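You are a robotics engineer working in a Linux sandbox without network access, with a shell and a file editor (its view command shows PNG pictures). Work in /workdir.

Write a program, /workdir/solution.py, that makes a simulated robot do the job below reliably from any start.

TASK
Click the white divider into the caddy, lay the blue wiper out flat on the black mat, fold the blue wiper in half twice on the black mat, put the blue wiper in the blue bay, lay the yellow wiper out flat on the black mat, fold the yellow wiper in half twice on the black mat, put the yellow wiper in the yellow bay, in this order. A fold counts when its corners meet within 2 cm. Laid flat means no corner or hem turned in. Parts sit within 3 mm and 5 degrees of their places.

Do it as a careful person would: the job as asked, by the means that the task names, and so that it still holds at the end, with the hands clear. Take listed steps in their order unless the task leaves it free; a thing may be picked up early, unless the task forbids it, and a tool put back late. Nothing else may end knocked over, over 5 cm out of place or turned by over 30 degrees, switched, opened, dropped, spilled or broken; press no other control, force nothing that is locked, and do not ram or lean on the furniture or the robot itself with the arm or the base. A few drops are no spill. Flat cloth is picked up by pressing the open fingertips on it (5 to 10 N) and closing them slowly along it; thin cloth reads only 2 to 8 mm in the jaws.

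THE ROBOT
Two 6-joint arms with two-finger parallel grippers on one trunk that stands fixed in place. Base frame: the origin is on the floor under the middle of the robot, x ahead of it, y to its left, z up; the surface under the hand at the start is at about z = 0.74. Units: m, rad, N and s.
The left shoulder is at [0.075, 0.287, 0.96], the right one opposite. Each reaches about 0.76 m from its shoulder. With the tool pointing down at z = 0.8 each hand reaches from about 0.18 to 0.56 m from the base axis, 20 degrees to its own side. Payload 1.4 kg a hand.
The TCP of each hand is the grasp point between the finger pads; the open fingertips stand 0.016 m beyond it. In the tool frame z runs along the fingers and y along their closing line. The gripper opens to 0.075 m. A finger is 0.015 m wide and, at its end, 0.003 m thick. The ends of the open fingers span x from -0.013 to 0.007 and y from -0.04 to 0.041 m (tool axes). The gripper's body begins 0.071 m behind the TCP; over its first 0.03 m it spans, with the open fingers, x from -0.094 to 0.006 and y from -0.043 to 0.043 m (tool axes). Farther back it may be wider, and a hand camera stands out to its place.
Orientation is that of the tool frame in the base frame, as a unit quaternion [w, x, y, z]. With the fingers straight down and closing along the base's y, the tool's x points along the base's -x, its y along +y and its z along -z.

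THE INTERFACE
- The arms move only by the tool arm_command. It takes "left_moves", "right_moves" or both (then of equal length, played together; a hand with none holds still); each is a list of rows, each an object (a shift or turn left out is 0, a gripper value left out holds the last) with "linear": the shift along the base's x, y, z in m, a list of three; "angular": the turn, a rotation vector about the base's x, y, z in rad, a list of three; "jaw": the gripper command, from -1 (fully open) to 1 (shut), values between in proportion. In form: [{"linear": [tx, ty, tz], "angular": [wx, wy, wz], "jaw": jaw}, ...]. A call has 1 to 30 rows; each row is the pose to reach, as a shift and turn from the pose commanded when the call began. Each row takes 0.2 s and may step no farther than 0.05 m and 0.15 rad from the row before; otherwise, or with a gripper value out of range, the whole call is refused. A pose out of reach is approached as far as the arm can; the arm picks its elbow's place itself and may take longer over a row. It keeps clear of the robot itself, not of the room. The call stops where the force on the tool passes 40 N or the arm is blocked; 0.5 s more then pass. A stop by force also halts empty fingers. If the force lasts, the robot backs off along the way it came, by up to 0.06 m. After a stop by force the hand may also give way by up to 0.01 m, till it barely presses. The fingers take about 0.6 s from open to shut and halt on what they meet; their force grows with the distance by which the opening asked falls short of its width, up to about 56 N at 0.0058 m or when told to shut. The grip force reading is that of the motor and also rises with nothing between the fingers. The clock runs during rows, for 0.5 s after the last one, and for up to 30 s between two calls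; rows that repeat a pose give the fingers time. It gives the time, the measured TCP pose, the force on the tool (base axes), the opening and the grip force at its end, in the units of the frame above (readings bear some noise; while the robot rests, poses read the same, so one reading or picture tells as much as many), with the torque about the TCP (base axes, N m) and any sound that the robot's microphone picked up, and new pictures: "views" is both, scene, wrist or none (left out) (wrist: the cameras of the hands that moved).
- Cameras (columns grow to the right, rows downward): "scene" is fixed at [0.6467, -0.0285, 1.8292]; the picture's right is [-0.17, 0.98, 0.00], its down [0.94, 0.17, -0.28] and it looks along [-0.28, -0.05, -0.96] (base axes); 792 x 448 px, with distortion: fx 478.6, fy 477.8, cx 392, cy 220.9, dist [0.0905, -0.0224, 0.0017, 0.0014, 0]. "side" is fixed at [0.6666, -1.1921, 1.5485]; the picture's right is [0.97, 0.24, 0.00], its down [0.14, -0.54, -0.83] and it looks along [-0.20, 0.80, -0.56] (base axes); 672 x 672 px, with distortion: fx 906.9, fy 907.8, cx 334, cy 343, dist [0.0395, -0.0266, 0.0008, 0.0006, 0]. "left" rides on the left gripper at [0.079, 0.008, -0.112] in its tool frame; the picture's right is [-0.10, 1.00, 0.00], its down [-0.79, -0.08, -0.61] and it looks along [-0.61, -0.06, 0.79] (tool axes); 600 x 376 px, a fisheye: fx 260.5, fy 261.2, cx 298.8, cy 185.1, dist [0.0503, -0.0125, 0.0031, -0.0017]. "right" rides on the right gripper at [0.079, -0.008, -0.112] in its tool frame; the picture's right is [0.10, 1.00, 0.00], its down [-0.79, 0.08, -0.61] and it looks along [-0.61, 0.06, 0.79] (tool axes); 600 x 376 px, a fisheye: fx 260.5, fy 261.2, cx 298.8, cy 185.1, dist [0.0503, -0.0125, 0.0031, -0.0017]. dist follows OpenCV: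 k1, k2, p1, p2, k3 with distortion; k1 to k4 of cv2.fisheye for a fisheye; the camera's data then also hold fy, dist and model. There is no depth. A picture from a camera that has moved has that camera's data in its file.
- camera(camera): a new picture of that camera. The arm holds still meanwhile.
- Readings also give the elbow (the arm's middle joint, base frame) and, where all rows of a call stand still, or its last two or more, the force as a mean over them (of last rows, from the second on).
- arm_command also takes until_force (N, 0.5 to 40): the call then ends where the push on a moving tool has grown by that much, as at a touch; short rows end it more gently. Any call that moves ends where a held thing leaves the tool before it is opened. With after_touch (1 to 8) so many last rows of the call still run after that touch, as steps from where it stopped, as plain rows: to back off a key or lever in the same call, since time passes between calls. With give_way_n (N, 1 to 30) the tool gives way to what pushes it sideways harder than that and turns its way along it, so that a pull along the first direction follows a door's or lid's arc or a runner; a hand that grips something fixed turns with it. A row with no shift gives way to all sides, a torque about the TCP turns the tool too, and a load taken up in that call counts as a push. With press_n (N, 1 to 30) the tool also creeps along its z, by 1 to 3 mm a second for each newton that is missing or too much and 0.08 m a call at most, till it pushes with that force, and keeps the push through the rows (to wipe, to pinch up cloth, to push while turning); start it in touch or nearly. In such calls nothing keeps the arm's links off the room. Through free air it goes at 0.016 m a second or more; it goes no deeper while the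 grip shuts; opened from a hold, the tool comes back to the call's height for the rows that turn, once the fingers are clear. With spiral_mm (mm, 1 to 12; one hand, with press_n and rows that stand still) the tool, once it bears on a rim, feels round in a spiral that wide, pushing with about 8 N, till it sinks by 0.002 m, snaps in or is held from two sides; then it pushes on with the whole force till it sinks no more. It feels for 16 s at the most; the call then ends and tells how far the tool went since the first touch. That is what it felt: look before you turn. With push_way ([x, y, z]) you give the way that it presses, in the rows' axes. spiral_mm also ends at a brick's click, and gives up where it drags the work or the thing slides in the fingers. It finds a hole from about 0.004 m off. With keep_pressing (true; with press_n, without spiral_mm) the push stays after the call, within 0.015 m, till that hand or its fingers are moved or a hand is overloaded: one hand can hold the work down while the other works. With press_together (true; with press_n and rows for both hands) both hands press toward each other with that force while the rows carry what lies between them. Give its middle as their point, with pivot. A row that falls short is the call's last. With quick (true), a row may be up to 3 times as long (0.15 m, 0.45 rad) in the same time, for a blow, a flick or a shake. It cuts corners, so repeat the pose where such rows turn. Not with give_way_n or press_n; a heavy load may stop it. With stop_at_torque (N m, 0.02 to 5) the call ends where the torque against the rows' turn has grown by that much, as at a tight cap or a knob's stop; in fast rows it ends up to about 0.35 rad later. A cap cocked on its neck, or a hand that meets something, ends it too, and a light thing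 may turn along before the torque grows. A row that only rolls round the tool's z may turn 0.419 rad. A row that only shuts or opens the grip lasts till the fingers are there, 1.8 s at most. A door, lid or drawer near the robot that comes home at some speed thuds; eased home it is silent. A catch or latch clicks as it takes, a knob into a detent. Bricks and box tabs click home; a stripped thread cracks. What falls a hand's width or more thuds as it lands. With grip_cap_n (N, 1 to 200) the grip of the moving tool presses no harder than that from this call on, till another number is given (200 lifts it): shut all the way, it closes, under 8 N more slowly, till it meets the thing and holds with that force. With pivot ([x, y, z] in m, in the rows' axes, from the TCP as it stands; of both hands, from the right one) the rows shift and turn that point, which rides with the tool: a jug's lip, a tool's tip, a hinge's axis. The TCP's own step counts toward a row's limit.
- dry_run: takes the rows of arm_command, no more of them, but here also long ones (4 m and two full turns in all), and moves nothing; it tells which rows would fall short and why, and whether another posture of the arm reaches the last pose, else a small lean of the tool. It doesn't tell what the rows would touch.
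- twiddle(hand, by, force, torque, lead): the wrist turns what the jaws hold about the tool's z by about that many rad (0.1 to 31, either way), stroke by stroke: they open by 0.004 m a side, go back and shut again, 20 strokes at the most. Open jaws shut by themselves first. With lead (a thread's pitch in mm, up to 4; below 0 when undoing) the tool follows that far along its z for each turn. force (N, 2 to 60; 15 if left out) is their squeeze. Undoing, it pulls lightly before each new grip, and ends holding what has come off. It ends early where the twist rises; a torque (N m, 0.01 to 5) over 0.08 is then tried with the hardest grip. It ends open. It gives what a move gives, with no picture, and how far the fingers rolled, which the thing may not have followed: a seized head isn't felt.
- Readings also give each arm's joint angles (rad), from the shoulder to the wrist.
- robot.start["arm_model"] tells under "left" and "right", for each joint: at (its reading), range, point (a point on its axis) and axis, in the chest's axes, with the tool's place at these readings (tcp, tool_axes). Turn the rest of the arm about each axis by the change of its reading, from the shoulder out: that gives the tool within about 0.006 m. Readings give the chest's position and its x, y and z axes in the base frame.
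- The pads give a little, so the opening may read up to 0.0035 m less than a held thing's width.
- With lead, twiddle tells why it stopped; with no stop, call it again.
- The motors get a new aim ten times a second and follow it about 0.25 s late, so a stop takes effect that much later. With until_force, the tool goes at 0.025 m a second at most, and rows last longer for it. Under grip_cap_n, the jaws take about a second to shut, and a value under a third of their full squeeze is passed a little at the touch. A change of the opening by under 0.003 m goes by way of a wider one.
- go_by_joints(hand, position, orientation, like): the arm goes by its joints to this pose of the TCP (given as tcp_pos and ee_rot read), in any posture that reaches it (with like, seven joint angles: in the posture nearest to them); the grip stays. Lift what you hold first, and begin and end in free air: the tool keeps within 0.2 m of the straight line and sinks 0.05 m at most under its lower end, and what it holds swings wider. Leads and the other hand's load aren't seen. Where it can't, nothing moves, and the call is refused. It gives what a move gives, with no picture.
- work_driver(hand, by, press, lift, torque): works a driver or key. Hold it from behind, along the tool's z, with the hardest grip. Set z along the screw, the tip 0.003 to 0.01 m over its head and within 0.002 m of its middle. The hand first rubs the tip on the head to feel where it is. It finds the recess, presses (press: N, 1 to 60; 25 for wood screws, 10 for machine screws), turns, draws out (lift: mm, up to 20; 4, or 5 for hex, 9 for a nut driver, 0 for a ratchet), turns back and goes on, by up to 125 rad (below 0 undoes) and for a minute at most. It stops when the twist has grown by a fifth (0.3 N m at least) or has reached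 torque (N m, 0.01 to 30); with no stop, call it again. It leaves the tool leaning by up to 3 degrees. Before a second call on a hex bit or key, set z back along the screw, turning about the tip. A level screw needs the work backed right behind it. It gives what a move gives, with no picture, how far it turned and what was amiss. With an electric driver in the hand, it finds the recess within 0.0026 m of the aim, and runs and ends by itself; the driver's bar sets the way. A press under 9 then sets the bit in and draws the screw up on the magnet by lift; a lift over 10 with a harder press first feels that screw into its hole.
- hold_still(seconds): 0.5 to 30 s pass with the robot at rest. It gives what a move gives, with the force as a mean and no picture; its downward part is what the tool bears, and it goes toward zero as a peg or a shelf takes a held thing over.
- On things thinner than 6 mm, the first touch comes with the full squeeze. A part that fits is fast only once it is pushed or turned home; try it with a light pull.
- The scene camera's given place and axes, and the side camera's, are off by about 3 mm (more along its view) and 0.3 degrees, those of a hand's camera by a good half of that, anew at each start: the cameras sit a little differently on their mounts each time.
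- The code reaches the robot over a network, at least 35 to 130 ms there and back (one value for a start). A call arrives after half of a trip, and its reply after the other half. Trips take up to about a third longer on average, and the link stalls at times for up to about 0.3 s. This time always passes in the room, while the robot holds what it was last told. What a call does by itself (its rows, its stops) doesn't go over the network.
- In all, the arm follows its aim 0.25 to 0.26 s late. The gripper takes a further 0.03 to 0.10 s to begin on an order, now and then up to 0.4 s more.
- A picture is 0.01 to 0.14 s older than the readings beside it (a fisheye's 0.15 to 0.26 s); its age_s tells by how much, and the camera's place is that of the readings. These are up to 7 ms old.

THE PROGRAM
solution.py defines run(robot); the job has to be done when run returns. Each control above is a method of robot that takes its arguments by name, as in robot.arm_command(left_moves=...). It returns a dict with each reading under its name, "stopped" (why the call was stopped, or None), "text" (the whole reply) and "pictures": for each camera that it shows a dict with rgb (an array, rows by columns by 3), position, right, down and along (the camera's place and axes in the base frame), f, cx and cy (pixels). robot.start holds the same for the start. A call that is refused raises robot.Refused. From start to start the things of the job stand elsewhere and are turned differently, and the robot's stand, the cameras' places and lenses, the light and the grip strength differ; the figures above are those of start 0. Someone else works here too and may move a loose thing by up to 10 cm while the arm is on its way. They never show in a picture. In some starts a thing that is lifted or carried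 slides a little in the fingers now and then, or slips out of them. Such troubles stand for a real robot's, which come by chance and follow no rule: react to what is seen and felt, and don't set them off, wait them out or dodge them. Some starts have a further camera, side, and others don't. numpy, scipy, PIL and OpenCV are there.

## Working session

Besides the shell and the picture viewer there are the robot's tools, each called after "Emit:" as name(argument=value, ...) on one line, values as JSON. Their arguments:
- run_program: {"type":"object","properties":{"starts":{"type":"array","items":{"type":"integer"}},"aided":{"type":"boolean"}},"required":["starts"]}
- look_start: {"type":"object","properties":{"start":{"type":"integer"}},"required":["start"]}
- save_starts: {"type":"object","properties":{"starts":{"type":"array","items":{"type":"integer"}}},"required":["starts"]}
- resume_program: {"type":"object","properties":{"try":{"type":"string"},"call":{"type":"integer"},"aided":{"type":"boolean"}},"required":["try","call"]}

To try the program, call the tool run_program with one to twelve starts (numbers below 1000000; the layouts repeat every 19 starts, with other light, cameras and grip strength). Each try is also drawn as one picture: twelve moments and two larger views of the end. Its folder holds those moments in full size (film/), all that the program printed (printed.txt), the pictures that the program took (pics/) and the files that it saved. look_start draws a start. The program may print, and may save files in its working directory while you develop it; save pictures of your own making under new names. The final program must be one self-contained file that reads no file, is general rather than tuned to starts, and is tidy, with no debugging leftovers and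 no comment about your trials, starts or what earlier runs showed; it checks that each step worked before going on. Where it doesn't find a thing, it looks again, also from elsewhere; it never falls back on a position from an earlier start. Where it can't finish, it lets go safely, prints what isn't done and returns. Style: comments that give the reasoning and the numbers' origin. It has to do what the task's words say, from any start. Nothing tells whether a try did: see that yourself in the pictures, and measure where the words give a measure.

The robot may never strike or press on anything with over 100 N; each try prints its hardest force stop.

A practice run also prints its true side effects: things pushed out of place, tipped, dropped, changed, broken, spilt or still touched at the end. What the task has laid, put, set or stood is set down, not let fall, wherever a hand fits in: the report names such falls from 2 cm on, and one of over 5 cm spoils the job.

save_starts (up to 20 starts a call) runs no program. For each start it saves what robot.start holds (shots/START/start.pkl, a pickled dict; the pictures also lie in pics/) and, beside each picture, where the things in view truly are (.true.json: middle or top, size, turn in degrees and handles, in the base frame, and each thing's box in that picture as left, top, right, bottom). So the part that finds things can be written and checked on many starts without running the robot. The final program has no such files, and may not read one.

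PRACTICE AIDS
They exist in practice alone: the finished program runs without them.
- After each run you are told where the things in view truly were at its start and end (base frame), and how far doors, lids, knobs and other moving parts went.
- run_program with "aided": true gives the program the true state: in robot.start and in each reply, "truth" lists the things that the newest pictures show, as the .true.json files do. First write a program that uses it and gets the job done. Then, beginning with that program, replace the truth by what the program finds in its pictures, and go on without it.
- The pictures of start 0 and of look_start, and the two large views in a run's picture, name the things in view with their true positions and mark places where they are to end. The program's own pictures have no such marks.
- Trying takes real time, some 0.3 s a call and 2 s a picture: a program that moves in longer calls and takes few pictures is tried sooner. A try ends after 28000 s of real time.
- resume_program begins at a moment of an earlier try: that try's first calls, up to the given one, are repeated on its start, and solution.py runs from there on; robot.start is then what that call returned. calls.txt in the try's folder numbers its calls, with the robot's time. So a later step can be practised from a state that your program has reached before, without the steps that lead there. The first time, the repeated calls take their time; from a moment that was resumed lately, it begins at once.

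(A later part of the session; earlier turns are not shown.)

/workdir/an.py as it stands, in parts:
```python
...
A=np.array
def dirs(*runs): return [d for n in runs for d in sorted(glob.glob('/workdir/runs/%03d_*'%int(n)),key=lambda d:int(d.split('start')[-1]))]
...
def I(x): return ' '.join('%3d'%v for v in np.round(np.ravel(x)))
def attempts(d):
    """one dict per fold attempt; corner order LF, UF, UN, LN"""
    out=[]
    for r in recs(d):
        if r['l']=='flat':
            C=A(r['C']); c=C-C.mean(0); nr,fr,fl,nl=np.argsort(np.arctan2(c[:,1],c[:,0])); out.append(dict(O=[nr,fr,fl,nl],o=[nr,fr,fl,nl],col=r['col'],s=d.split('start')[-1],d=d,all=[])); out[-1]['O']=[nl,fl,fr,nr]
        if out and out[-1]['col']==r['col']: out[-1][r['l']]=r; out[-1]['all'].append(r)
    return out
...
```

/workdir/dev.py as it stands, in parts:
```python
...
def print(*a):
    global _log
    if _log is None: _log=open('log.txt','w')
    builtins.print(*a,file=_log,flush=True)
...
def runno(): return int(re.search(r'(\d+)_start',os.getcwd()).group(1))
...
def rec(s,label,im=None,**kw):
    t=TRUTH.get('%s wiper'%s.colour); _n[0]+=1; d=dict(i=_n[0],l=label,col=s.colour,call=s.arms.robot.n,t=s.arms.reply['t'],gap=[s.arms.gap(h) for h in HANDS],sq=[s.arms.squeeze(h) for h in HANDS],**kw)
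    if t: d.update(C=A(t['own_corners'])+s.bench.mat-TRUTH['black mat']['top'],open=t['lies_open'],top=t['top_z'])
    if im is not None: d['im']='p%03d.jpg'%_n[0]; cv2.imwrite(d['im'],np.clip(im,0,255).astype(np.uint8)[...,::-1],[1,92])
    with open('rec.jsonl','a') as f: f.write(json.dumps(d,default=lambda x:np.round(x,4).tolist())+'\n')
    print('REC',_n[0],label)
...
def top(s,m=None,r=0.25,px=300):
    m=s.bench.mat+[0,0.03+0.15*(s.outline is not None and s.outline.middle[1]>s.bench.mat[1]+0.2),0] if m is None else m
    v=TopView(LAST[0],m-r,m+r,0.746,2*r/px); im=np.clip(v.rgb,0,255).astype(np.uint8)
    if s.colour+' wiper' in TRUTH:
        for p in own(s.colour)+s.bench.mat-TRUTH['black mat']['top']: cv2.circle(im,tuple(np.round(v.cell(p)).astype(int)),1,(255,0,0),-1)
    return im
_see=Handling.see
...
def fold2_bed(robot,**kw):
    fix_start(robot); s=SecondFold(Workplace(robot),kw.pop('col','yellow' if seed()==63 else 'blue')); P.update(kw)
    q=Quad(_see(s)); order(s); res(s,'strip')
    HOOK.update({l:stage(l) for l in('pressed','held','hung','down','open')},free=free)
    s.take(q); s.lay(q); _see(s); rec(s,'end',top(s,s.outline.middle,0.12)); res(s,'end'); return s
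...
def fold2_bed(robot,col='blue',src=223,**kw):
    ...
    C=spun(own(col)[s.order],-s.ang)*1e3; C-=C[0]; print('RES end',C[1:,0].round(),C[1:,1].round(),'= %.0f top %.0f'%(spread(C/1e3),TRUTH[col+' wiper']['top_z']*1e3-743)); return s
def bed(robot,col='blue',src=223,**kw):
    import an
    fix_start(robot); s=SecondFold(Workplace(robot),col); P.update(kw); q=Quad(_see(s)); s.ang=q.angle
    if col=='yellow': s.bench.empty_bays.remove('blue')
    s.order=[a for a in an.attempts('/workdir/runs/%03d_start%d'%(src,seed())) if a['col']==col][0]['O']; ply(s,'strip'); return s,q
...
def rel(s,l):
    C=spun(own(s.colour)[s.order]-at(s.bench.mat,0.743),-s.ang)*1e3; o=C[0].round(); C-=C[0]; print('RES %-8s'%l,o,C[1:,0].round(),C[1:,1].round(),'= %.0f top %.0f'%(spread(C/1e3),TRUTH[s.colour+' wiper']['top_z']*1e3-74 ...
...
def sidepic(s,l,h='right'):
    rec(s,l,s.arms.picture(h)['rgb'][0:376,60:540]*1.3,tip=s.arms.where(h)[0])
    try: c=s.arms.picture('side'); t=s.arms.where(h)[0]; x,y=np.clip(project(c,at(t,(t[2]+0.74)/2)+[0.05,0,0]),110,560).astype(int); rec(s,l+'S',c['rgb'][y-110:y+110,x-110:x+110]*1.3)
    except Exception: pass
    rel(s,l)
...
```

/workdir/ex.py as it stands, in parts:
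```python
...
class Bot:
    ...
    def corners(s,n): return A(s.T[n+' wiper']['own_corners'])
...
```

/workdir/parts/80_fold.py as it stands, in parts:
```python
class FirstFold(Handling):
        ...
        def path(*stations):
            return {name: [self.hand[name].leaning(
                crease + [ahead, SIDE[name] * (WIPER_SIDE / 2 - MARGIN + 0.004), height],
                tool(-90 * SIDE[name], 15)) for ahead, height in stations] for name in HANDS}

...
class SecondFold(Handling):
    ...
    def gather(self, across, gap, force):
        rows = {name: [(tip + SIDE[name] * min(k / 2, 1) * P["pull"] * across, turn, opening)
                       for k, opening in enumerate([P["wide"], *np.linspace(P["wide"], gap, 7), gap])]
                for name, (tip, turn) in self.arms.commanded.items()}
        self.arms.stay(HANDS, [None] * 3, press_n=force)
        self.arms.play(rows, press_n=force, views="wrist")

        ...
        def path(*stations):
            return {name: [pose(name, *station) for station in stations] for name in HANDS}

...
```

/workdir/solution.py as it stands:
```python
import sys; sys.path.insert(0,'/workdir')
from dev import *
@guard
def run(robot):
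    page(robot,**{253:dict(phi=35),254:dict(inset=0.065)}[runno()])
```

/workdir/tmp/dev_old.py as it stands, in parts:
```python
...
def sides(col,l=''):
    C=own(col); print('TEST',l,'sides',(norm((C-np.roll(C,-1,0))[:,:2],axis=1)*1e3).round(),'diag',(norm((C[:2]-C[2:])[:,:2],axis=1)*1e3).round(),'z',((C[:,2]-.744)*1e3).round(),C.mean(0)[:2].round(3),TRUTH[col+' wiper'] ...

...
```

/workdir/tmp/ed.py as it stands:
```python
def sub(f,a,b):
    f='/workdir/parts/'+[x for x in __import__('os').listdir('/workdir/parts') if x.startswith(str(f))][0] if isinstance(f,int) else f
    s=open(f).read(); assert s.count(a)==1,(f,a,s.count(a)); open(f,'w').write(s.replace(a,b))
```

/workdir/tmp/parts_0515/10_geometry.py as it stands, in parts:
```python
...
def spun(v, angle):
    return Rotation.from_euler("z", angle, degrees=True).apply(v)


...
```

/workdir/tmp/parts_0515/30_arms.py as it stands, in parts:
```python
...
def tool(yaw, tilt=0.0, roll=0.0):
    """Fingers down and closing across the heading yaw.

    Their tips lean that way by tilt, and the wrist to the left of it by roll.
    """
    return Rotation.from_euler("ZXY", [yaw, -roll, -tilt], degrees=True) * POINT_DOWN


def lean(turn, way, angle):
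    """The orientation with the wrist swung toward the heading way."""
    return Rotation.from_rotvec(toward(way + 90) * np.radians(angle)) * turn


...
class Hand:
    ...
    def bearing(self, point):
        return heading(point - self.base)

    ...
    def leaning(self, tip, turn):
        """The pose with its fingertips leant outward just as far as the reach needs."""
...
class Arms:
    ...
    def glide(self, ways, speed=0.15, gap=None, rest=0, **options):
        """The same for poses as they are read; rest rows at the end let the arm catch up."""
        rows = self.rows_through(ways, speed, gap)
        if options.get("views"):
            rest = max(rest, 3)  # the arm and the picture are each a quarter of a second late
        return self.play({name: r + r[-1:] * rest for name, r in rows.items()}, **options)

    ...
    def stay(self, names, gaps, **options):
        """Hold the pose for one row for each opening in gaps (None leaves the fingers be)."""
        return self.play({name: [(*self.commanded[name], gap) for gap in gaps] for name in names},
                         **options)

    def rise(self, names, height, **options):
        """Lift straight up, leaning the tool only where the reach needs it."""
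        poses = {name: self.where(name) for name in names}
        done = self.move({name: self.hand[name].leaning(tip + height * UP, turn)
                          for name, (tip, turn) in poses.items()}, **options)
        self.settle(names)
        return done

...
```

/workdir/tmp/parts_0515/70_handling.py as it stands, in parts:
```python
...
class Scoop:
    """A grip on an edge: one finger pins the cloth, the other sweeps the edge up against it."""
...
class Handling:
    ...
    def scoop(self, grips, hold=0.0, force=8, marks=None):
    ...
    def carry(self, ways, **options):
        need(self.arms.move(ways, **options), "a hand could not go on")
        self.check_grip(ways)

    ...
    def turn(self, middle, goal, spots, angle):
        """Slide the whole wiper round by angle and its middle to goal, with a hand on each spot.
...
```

Emit:
resume_program(try="242_start150", call=64, aided=true)

```text
start 150: the program ran to its end; ended at 202 s after 2 calls; force stops 0; side effects: none; picture: runs/253_start150/film.png
truly, at the start (base frame, m): white divider middle [0.452, -0.275, 0.771], turned -2.0 degrees; blue wiper middle [0.337, 0.274, 0.761], its own corners [[0.282, 0.363, 0.744], [0.301, 0.276, 0.741], [0.338, 0.164, 0.741], [0.394, 0.344, 0.741]], 28% lying open; black mat top [0.47, -0.04, 0.743], turned -90.0 degrees; blue bay top [0.356, -0.41, 0.744], turned -90.0 degrees; yellow wiper middle [0.576, 0.238, 0.759], its own corners [[0.556, 0.306, 0.741], [0.645, 0.237, 0.741], [0.648, 0.158, 0.747], [0.471, 0.238, 0.743]], 32% lying open; yellow bay top [0.544, -0.41, 0.744], turned -90.0 degrees; wiper caddy middle [0.45, -0.41, 0.758], turned -90.0 degrees
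truly, at the end (base frame, m): white divider middle [0.45, -0.41, 0.775], turned -90.0 degrees; blue wiper middle [0.418, -0.05, 0.745], its own corners [[0.483, 0.094, 0.747], [0.485, -0.189, 0.75], [0.486, -0.19, 0.752], [0.482, 0.092, 0.753]], 51% lying open; black mat top [0.47, -0.04, 0.743], turned -90.0 degrees; blue bay top [0.356, -0.41, 0.744], turned -90.0 degrees; yellow wiper middle [0.576, 0.238, 0.759], its own corners [[0.556, 0.306, 0.741], [0.645, 0.237, 0.741], [0.648, 0.158, 0.747], [0.471, 0.238, 0.743]], 32% lying open; yellow bay top [0.544, -0.41, 0.744], turned -90.0 degrees; wiper caddy middle [0.45, -0.41, 0.758], turned -90.0 degrees
EXC
```

Emit:
resume_program(try="242_start150", call=64, aided=true)

```text
start 150: the program ran to its end; ended at 202 s after 2 calls; force stops 0; side effects: none; picture: runs/254_start150/film.png
truly, at the start (base frame, m): white divider middle [0.452, -0.275, 0.771], turned -2.0 degrees; blue wiper middle [0.337, 0.274, 0.761], its own corners [[0.282, 0.363, 0.744], [0.301, 0.276, 0.741], [0.338, 0.164, 0.741], [0.394, 0.344, 0.741]], 28% lying open; black mat top [0.47, -0.04, 0.743], turned -90.0 degrees; blue bay top [0.356, -0.41, 0.744], turned -90.0 degrees; yellow wiper middle [0.576, 0.238, 0.759], its own corners [[0.556, 0.306, 0.741], [0.645, 0.237, 0.741], [0.648, 0.158, 0.747], [0.471, 0.238, 0.743]], 32% lying open; yellow bay top [0.544, -0.41, 0.744], turned -90.0 degrees; wiper caddy middle [0.45, -0.41, 0.758], turned -90.0 degrees
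truly, at the end (base frame, m): white divider middle [0.45, -0.41, 0.775], turned -90.0 degrees; blue wiper middle [0.418, -0.05, 0.745], its own corners [[0.483, 0.094, 0.747], [0.485, -0.189, 0.75], [0.486, -0.19, 0.752], [0.482, 0.092, 0.753]], 51% lying open; black mat top [0.47, -0.04, 0.743], turned -90.0 degrees; blue bay top [0.356, -0.41, 0.744], turned -90.0 degrees; yellow wiper middle [0.576, 0.238, 0.759], its own corners [[0.556, 0.306, 0.741], [0.645, 0.237, 0.741], [0.648, 0.158, 0.747], [0.471, 0.238, 0.743]], 32% lying open; yellow bay top [0.544, -0.41, 0.744], turned -90.0 degrees; wiper caddy middle [0.45, -0.41, 0.758], turned -90.0 degrees
EXC
```

```bash
cd /workdir; ./res 253; ./res 254; python3 an.py runs 253,254 . 185
```

```text
253_start150
         ~^^^^^^^^^^^^
IndexError: list index out of range
05:22:28
254_start150
         ~^^^^^^^^^^^^
IndexError: list index out of range
05:22:28
05:22:29Traceback (most recent call last):
  File "/workdir/an.py", line 115, in <module>
    os.system('date +%T'); [globals()[f](*sys.argv[2:]) for f in sys.argv[1].split('+')]
                            ~~~~~~~~~~~~^^^^^^^^^^^^^^^
  File "/workdir/an.py", line 55, in runs
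    sheet(it,int(h))
    ~~~~~^^^^^^^^^^^
  File "/workdir/an.py", line 26, in sheet
    rows=[np.hstack(r) for r in rows if r]; W=max(r.shape[1] for r in rows); cv2.imwrite('/workdir/tmp/a.png',np.vstack([np.pad(r,((0,0),(0,W-r.shape[1]),(0,0))) for r in rows]))
                                              ~~~^^^^^^^^^^^^^^^^^^^^^^^^^^
ValueError: max() iterable argument is empty
```

View /workdir/tmp/a.png

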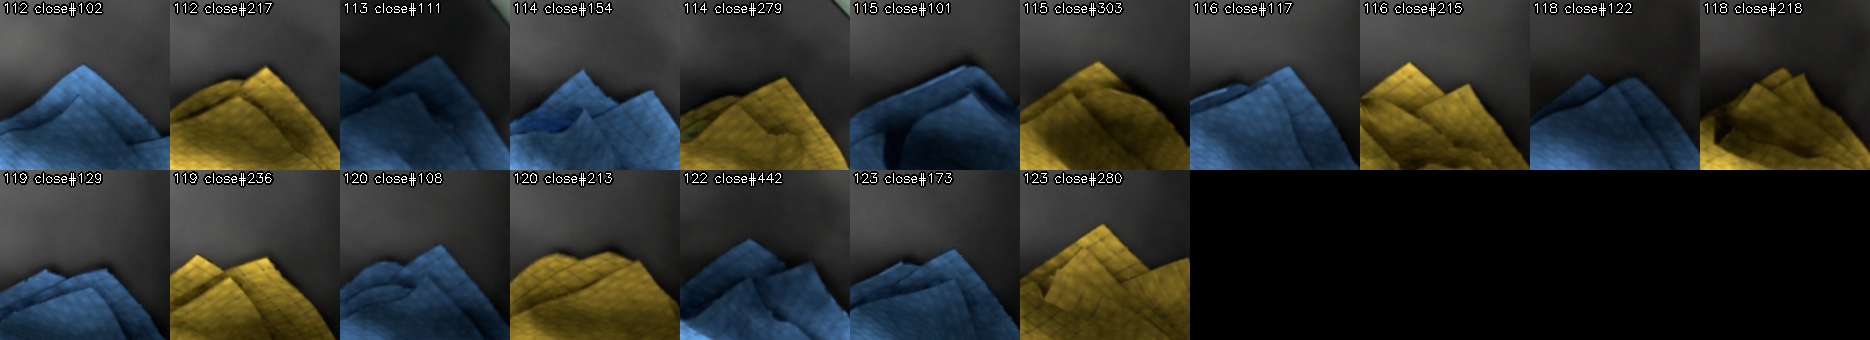

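```bash
cd /workdir; sed -i "s/def bed(robot,col='blue',src=223/def bed(robot,col='blue',src=242/" dev.py; sed -i 's/253:/255:/; s/254:/256:/' solution.py
```

```text
(no output)
```

Emit:
resume_program(try="242_start150", call=64, aided=true)

```text
start 150: the program ran to its end; ended at 232 s after 21 calls; force stops 0; side effects: none; picture: runs/255_start150/film.png
truly, at the start (base frame, m): white divider middle [0.452, -0.275, 0.771], turned -2.0 degrees; blue wiper middle [0.337, 0.274, 0.761], its own corners [[0.282, 0.363, 0.744], [0.301, 0.276, 0.741], [0.338, 0.164, 0.741], [0.394, 0.344, 0.741]], 28% lying open; black mat top [0.47, -0.04, 0.743], turned -90.0 degrees; blue bay top [0.356, -0.41, 0.744], turned -90.0 degrees; yellow wiper middle [0.576, 0.238, 0.759], its own corners [[0.556, 0.306, 0.741], [0.645, 0.237, 0.741], [0.648, 0.158, 0.747], [0.471, 0.238, 0.743]], 32% lying open; yellow bay top [0.544, -0.41, 0.744], turned -90.0 degrees; wiper caddy middle [0.45, -0.41, 0.758], turned -90.0 degrees
truly, at the end (base frame, m): white divider middle [0.45, -0.41, 0.775], turned -90.0 degrees; blue wiper middle [0.417, -0.127, 0.751], its own corners [[0.434, -0.084, 0.76], [0.481, -0.185, 0.751], [0.481, -0.186, 0.754], [0.458, -0.105, 0.776]], 23% lying open; black mat top [0.47, -0.04, 0.743], turned -90.0 degrees; blue bay top [0.356, -0.41, 0.744], turned -90.0 degrees; yellow wiper middle [0.576, 0.238, 0.759], its own corners [[0.556, 0.306, 0.741], [0.645, 0.237, 0.741], [0.648, 0.158, 0.747], [0.471, 0.238, 0.743]], 32% lying open; yellow bay top [0.544, -0.41, 0.744], turned -90.0 degrees; wiper caddy middle [0.45, -0.41, 0.758], turned -90.0 degrees
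```

Emit:
resume_program(try="242_start150", call=64, aided=true)

```text
start 150: the program ran to its end; ended at 233 s after 21 calls; force stops 0; side effects: none; picture: runs/256_start150/film.png
truly, at the start (base frame, m): white divider middle [0.452, -0.275, 0.771], turned -2.0 degrees; blue wiper middle [0.337, 0.274, 0.761], its own corners [[0.282, 0.363, 0.744], [0.301, 0.276, 0.741], [0.338, 0.164, 0.741], [0.394, 0.344, 0.741]], 28% lying open; black mat top [0.47, -0.04, 0.743], turned -90.0 degrees; blue bay top [0.356, -0.41, 0.744], turned -90.0 degrees; yellow wiper middle [0.576, 0.238, 0.759], its own corners [[0.556, 0.306, 0.741], [0.645, 0.237, 0.741], [0.648, 0.158, 0.747], [0.471, 0.238, 0.743]], 32% lying open; yellow bay top [0.544, -0.41, 0.744], turned -90.0 degrees; wiper caddy middle [0.45, -0.41, 0.758], turned -90.0 degrees
truly, at the end (base frame, m): white divider middle [0.45, -0.41, 0.775], turned -90.0 degrees; blue wiper middle [0.418, -0.127, 0.749], its own corners [[0.466, -0.121, 0.758], [0.484, -0.186, 0.751], [0.485, -0.187, 0.753], [0.476, -0.14, 0.781]], 24% lying open; black mat top [0.47, -0.04, 0.743], turned -90.0 degrees; blue bay top [0.356, -0.41, 0.744], turned -90.0 degrees; yellow wiper middle [0.576, 0.238, 0.759], its own corners [[0.556, 0.306, 0.741], [0.645, 0.237, 0.741], [0.648, 0.158, 0.747], [0.471, 0.238, 0.743]], 32% lying open; yellow bay top [0.544, -0.41, 0.744], turned -90.0 degrees; wiper caddy middle [0.45, -0.41, 0.758], turned -90.0 degrees
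```

```bash
cd /workdir; ./res 255; ./res 256; python3 an.py runs 255,256 . 185
```

```text
255_start150
RES g 0 strip   gap 35 z 186 | m   1   1 | len   1 eL -748 eR -761 | lat  -2 -284 -283 top 14 span 1139 inset -504
RES start    [ 12. 136.   4.] [-1. -0. -1.] [  -2. -284. -283.] = 284 top 14
RES held     [  9. 141.   3.] [-3. -2. -2.] [   0. -285. -284.] = 285 top 15
RES a90      [-55.  48.  35.] [41. 62. 62.] [   6. -192. -191.] = 203 top 114
RES a135     [-45. -10.  19.] [39. 51. 51.] [ -11. -134. -133.] = 143 top 89
RES a180     [-52. -43.  17.] [23. 59. 59.] [ -17. -101. -100.] = 117 top 42
RES end      [-39. -41.  17.] [24. 46. 46.] [ -21. -103. -102.] = 112 top 35
05:24:54
256_start150
RES g 0 strip   gap 35 z 186 | m   1   1 | len   1 eL -748 eR -761 | lat  -2 -284 -283 top 14 span 1139 inset -504
RES start    [ 12. 136.   4.] [-1. -0. -1.] [  -2. -284. -283.] = 284 top 14
RES held     [  1. 141.  10.] [ 2. 10.  9.] [  -5. -287. -285.] = 287 top 22
RES a90      [-39.  45.  98.] [16. 50. 49.] [  -4. -191. -189.] = 216 top 131
RES a135     [-36. -35.  60.] [18. 47. 46.] [  -2. -111. -109.] = 130 top 99
RES a180     [-22. -81.  20.] [16. 32. 31.] [-13. -64. -63.] = 73 top 36
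RES end      [ -8. -79.  15.] [10. 18. 17.] [-19. -66. -65.] = 69 top 38
05:24:54
05:24:55
```

View /workdir/tmp/a.png

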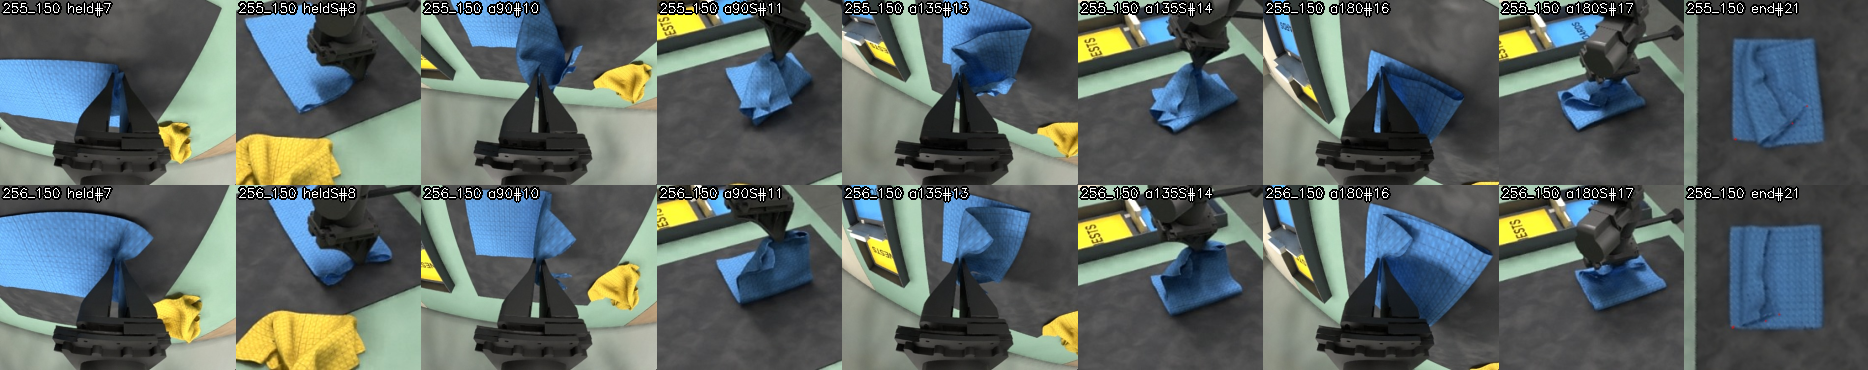

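```bash
cd /workdir/tmp && python3 - <<'E'
from ed import sub
sub(80,'''        gathered = P["wide"]
        for gap in P["strokes"]:
            self.gather(across, gap, P["F"])
''','''        wides = [P["wide"]] * len(P["strokes"]) + [P.get("wide2", P["wide"])]
        for gap, wide in zip(P["strokes"], wides[1:]):
            self.gather(across, P["wide"], gap, P["F"])
''')
sub(80,'            gathered += P["wide"] - gap\n','')
sub(80,'(0.02, 1, P["wide"]), (0.02, 1, P["wide"]), (0.02, 1, P["wide"]), (0.008, 1, P["wide"])','(0.02, 1, wide), (0.02, 1, wide), (0.02, 1, wide), (0.008, 1, wide)')
sub(80,'self.gather(across, P["ruck"], P["F2"])','self.gather(across, wides[-1], P["ruck"], P["F2"])')
sub(80,'def gather(self, across, gap, force)','def gather(self, across, wide, gap, force)')
sub(80,'[P["wide"], *np.linspace(P["wide"], gap, 7), gap]','[wide, *np.linspace(wide, gap, 7), gap]')
E
cd /workdir; cat > solution.py <<'E'
import sys; sys.path.insert(0,'/workdir')
from dev import *
@guard
def run(robot):
    V={257:dict(strokes=(0.026,)*3,wide2=0.071,bias=0.007,lbias=0.007)}[runno()]
    fold2_bed(robot,wide=0.057,F2=5,ruck=0.03,steps=(0.02,0.013),light=0,pull=0.002,back=0.002,**V)
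E
```

```text
(no output)
```

Emit:
resume_program(try="242_start150", call=71, aided=true)

```text
start 150: the program ran to its end; ended at 320 s after 40 calls; force stops 0; side effects: none; picture: runs/257_start150/film.png
truly, at the start (base frame, m): white divider middle [0.452, -0.275, 0.771], turned -2.0 degrees; blue wiper middle [0.337, 0.274, 0.761], its own corners [[0.282, 0.363, 0.744], [0.301, 0.276, 0.741], [0.338, 0.164, 0.741], [0.394, 0.344, 0.741]], 28% lying open; black mat top [0.47, -0.04, 0.743], turned -90.0 degrees; blue bay top [0.356, -0.41, 0.744], turned -90.0 degrees; yellow wiper middle [0.576, 0.238, 0.759], its own corners [[0.556, 0.306, 0.741], [0.645, 0.237, 0.741], [0.648, 0.158, 0.747], [0.471, 0.238, 0.743]], 32% lying open; yellow bay top [0.544, -0.41, 0.744], turned -90.0 degrees; wiper caddy middle [0.45, -0.41, 0.758], turned -90.0 degrees
truly, at the end (base frame, m): white divider middle [0.45, -0.41, 0.775], turned -90.0 degrees; blue wiper middle [0.425, -0.03, 0.752], its own corners [[0.51, -0.068, 0.754], [0.495, -0.086, 0.744], [0.493, -0.089, 0.744], [0.495, -0.078, 0.759]], 22% lying open; black mat top [0.47, -0.04, 0.743], turned -90.0 degrees; blue bay top [0.356, -0.41, 0.744], turned -90.0 degrees; yellow wiper middle [0.576, 0.238, 0.759], its own corners [[0.556, 0.306, 0.741], [0.645, 0.237, 0.741], [0.648, 0.158, 0.747], [0.471, 0.238, 0.743]], 32% lying open; yellow bay top [0.544, -0.41, 0.744], turned -90.0 degrees; wiper caddy middle [0.45, -0.41, 0.758], turned -90.0 degrees
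```

```bash
cd /workdir; ./res 257; python3 an.py runs 257 . 185
```

```text
257_start150
RES g 0 strip   gap 30 z 184 | m   3  -3 | len 281 eL -320 eR -918 | lat   1  -0  -0 top 14 span 1095 inset -350
RES g 0 lifted  gap 29 z  4 | m   4  -4 | len 253 eL  15 eR  12 | lat   2   6   5 top 26 span 100 inset 18
RES g 1 lifted  gap 25 z  4 | m   4  -4 | len 222 eL  14 eR   8 | lat   1   8   7 top 33 span 102 inset 18
RES g 1 lifted  gap 26 z  5 | m   3  -3 | len 196 eL  17 eR   7 | lat   1  11  10 top 42 span 102 inset 17
RES g 0 tips    gap 71 z  5 | m   4  -3 | len 196 eL  16 eR   7 | lat   1  12  11 top 28 span 110 inset 13
RES g 0 tips    gap 71 z  5 | m   3  -3 | len 196 eL  15 eR  11 | lat  -0  12  11 top 29 span 109 inset 14
RES g 1 ruck    gap 30 z  4 | m   5  -3 | len 159 eL  16 eR  10 | lat   0  13  12 top 38 span 103 inset 15
RES g 1 ruck    gap 20 z  4 | m   6  -3 | len 149 eL  16 eR  10 | lat   2  13  13 top 41 span 103 inset 16
RES g 2 ruck    gap 12 z  4 | m  12  -2 | len 150 eL  14 eR   5 | lat   1  13  13 top 43 span 101 inset 14
RES g13 tips    gap  7 z  6 | m  12  -2 | len 149 eL  11 eR   1 | lat   0  14  14 top 43 span 99 inset 15
RES g13 taut    gap  7 z  6 | m  12  -2 | len 149 eL  11 eR   1 | lat   0  14  14 top 43 span 99 inset 15
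RES hung    [[12.0, -26.0, -23.0], [-10.0, -16.0, -9.0], [21.0, 13.0, 15.0]] z 8
RES down    [[-17.0, -22.0, -18.0], [-6.0, -16.0, -13.0], [7.0, -10.0, -10.0]] z 11
RES end [-17. -22. -19.] [ -6. -16. -13.] = 29 top 30 [130. 152. 122. 142.]
05:28:19
05:28:19
```

View /workdir/tmp/a.png

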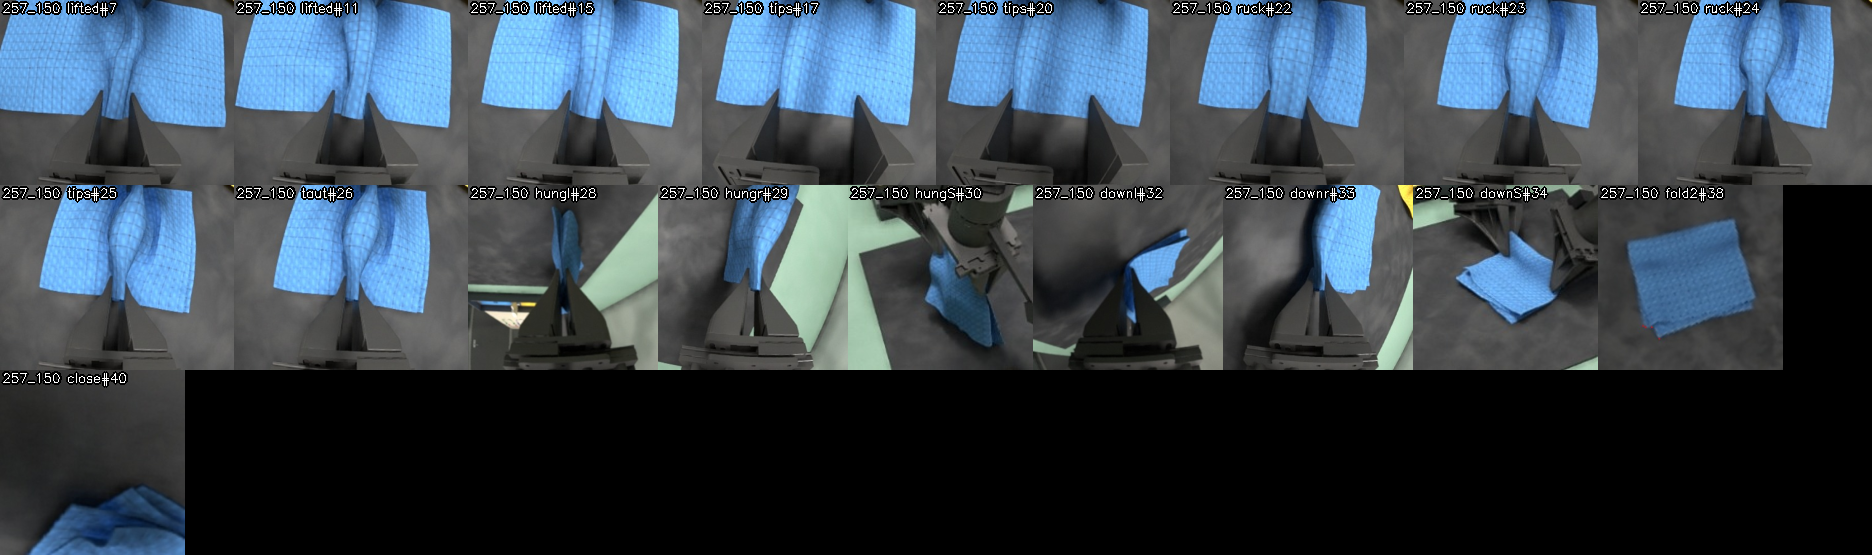

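```bash
cd /workdir; cat >> dev.py <<'E'
def cone(robot,inset=0.025,bite=0.026,H=0.05,roll=20,pics=(60,120),slack=12,over=0.0,**kw):
    s,q=bed(robot,**kw); a=s.arms; h=s.hand['right']; O=at((q.corners[0]+q.corners[3])/2,MAT_Z); R=q.sides[3]/2-inset
    pin=O+spun([bite,-R,PLY],q.angle); rel(s,'start'); y0=max(q.angle-90,h.bearing(pin-[0.02,0,0])-106); print('RES yaw',y0)
    s.scoop({'right':Scoop(pin,y0-90,y0,0,bite)}); sidepic(s,'held')
    def pose(t):
        z=np.interp(t,[0,20,150,180],[0.01,H,H,0.018]); r=np.sqrt(R*R-(z-0.01)**2); off=bite*np.cos(np.radians(t))+over*t/180
        yaw=mix(y0,q.angle+90,t/180)
        return h.leaning(O+spun([off,-r,z],q.angle+t),lean(tool(yaw,0),yaw+90,roll*min(t/90,1)))
    way=[]
    for t in range(0,181,15):
        way.append(pose(t))
        if t in pics or t==180: s.carry({'right':way},speed=0.06,rest=2); way=[]; sidepic(s,'a%d'%t)
    a.stay(['right'],[0.012,0.024,0.024]); tip,turn=a.commanded['right']; a.glide({'right':(tip-turn.apply([0,0,0.05]),turn)},speed=0.05); a.rise(['right'],0.04)
    _see(s); rec(s,'end',top(s,s.outline.middle,0.13)); rel(s,'end'); return s
E
cat > solution.py <<'E'
import sys; sys.path.insert(0,'/workdir')
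from dev import *
@guard
def run(robot):
    cone(robot)
E
```

```text
(no output)
```

Emit:
resume_program(try="242_start150", call=64, aided=true)

```text
start 150: the program ran to its end; ended at 238 s after 21 calls; force stops 0; side effects: none; picture: runs/258_start150/film.png
truly, at the start (base frame, m): white divider middle [0.452, -0.275, 0.771], turned -2.0 degrees; blue wiper middle [0.337, 0.274, 0.761], its own corners [[0.282, 0.363, 0.744], [0.301, 0.276, 0.741], [0.338, 0.164, 0.741], [0.394, 0.344, 0.741]], 28% lying open; black mat top [0.47, -0.04, 0.743], turned -90.0 degrees; blue bay top [0.356, -0.41, 0.744], turned -90.0 degrees; yellow wiper middle [0.576, 0.238, 0.759], its own corners [[0.556, 0.306, 0.741], [0.645, 0.237, 0.741], [0.648, 0.158, 0.747], [0.471, 0.238, 0.743]], 32% lying open; yellow bay top [0.544, -0.41, 0.744], turned -90.0 degrees; wiper caddy middle [0.45, -0.41, 0.758], turned -90.0 degrees
truly, at the end (base frame, m): white divider middle [0.45, -0.41, 0.775], turned -90.0 degrees; blue wiper middle [0.417, 0.024, 0.748], its own corners [[0.473, 0.1, 0.744], [0.503, 0.068, 0.744], [0.482, 0.095, 0.749], [0.474, 0.097, 0.747]], 29% lying open; black mat top [0.47, -0.04, 0.743], turned -90.0 degrees; blue bay top [0.356, -0.41, 0.744], turned -90.0 degrees; yellow wiper middle [0.576, 0.238, 0.759], its own corners [[0.556, 0.306, 0.741], [0.645, 0.237, 0.741], [0.648, 0.158, 0.747], [0.471, 0.238, 0.743]], 32% lying open; yellow bay top [0.544, -0.41, 0.744], turned -90.0 degrees; wiper caddy middle [0.45, -0.41, 0.758], turned -90.0 degrees
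```

```bash
cd /workdir; ./res 258; python3 an.py runs 258 . 260
```

```text
258_start150
RES g 0 strip   gap 35 z 186 | m   1   1 | len   1 eL -748 eR -761 | lat  -2 -284 -283 top 14 span 1139 inset -504
RES start    [ 12. 136.   4.] [-1. -0. -1.] [  -2. -284. -283.] = 284 top 14
RES yaw -82.45732202716358
RES held     [ 11. 134.   3.] [ -0. -13.  -2.] [  -6. -291. -282.] = 291 top 19
RES a60      [ 10. 134.   4.] [-0. -5.  4.] [  -5. -288. -280.] = 288 top 59
RES a120     [ 10. 134.   4.] [-0. 61. 49.] [  -5. -147. -190.] = 196 top 56
RES a180     [  5. 141.   1.] [ 1.  5. 27.] [ -3.  -3. -31.] = 41 top 22
RES end      [  2. 142.   1.] [ 1.  9. 30.] [ -3.  -5. -32.] = 44 top 19
05:30:34
05:30:34
```

View /workdir/tmp/a.png

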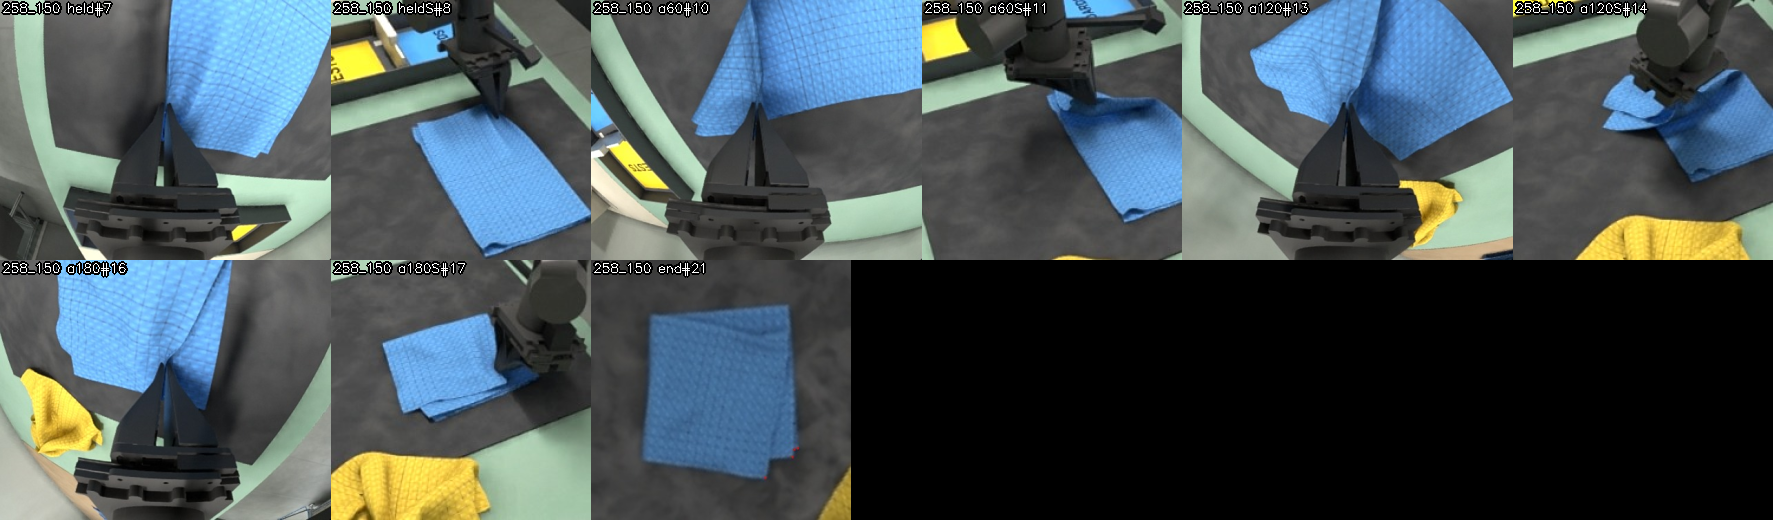

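```bash
cd /workdir; python3 - <<'E'
import an,numpy as np
from an import *
for d in dirs(242):
    for a in attempts(d):
        if 'fold1' not in a: continue
        o='%s%s@%d'%(a['s'],a['col'][0],a['flat']['call'])
        for h,(i,j) in (('r',(0,1)),('l',(3,2))):
            r=a['pinching_'+h]; C=A(r['C'])[a['o']]; u=C[j]-C[i]; u/=norm(u); t=A(r['tip'])-(C[i]+C[j])/2; o+=' | %s off %4.1f in %4.1f len %3.0f'%(h,t@u*1e3,abs(np.cross(u,t)[2])*1e3,norm(C[j]-C[i])*1e3)
        S=A(a['fold1']['C'])[a['o']]*1e3; print(o,'| top-bottom right',I((S[1]-S[0])[:2]),'left',I((S[2]-S[3])[:2]))
E
```

```text
148b@65 | r off  2.9 in 15.8 len 284 | l off  3.0 in 16.8 len 287 | top-bottom right   2   2 left   0   0
148y@171 | r off  0.2 in 17.4 len 286 | l off  0.6 in 15.3 len 281 | top-bottom right   4  -2 left  -1  -5
149b@108 | r off  1.0 in 14.8 len 286 | l off  5.1 in 14.4 len 276 | top-bottom right   4   0 left  -9 -13
150b@52 | r off -2.0 in 18.3 len 284 | l off  1.0 in 17.9 len 284 | top-bottom right   1  -1 left  -1  -2
150y@151 | r off -1.1 in 18.8 len 282 | l off  1.5 in 16.1 len 287 | top-bottom right   3   3 left   2  -3
151b@68 | r off  3.3 in 17.8 len 278 | l off  4.4 in 16.2 len 278 | top-bottom right   5   7 left  -2   1
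152b@66 | r off  2.0 in 17.5 len 285 | l off  1.4 in 18.3 len 286 | top-bottom right   1   5 left   3   3
152y@192 | r off  0.9 in 16.7 len 285 | l off  2.0 in 19.1 len 283 | top-bottom right   4   0 left   2  -2
153b@103 | r off  0.7 in 18.7 len 278 | l off  0.6 in 16.8 len 284 | top-bottom right   2   0 left  -1   3
153y@192 | r off -1.9 in 19.5 len 287 | l off -1.2 in 15.7 len 287 | top-bottom right   3   6 left   3   4
154b@56 | r off -0.1 in 14.4 len 286 | l off -1.2 in 15.9 len 280 | top-bottom right   2  -3 left  -1  -6
154y@159 | r off  0.1 in 15.0 len 287 | l off -1.9 in 16.6 len 284 | top-bottom right   2  -1 left   0  -6
157b@120 | r off -1.2 in 14.4 len 275 | l off  1.0 in 14.2 len 282 | top-bottom right  -9 -13 left  -5 -15
157y@243 | r off  4.1 in 17.4 len 284 | l off  3.3 in 19.0 len 284 | top-bottom right -19 -12 left  -2  -9
158b@81 | r off  0.5 in 17.0 len 287 | l off -0.6 in 14.4 len 280 | top-bottom right   5   0 left   0   2
158y@177 | r off -0.8 in 17.0 len 284 | l off -2.5 in 13.4 len 288 | top-bottom right  -1   6 left   5   2
159b@57 | r off  1.3 in 17.2 len 286 | l off  0.8 in 16.3 len 285 | top-bottom right -20  -6 left   0  -9
159y@170 | r off  3.0 in 19.7 len 285 | l off  0.9 in 18.7 len 287 | top-bottom right   0   3 left   3   0
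```

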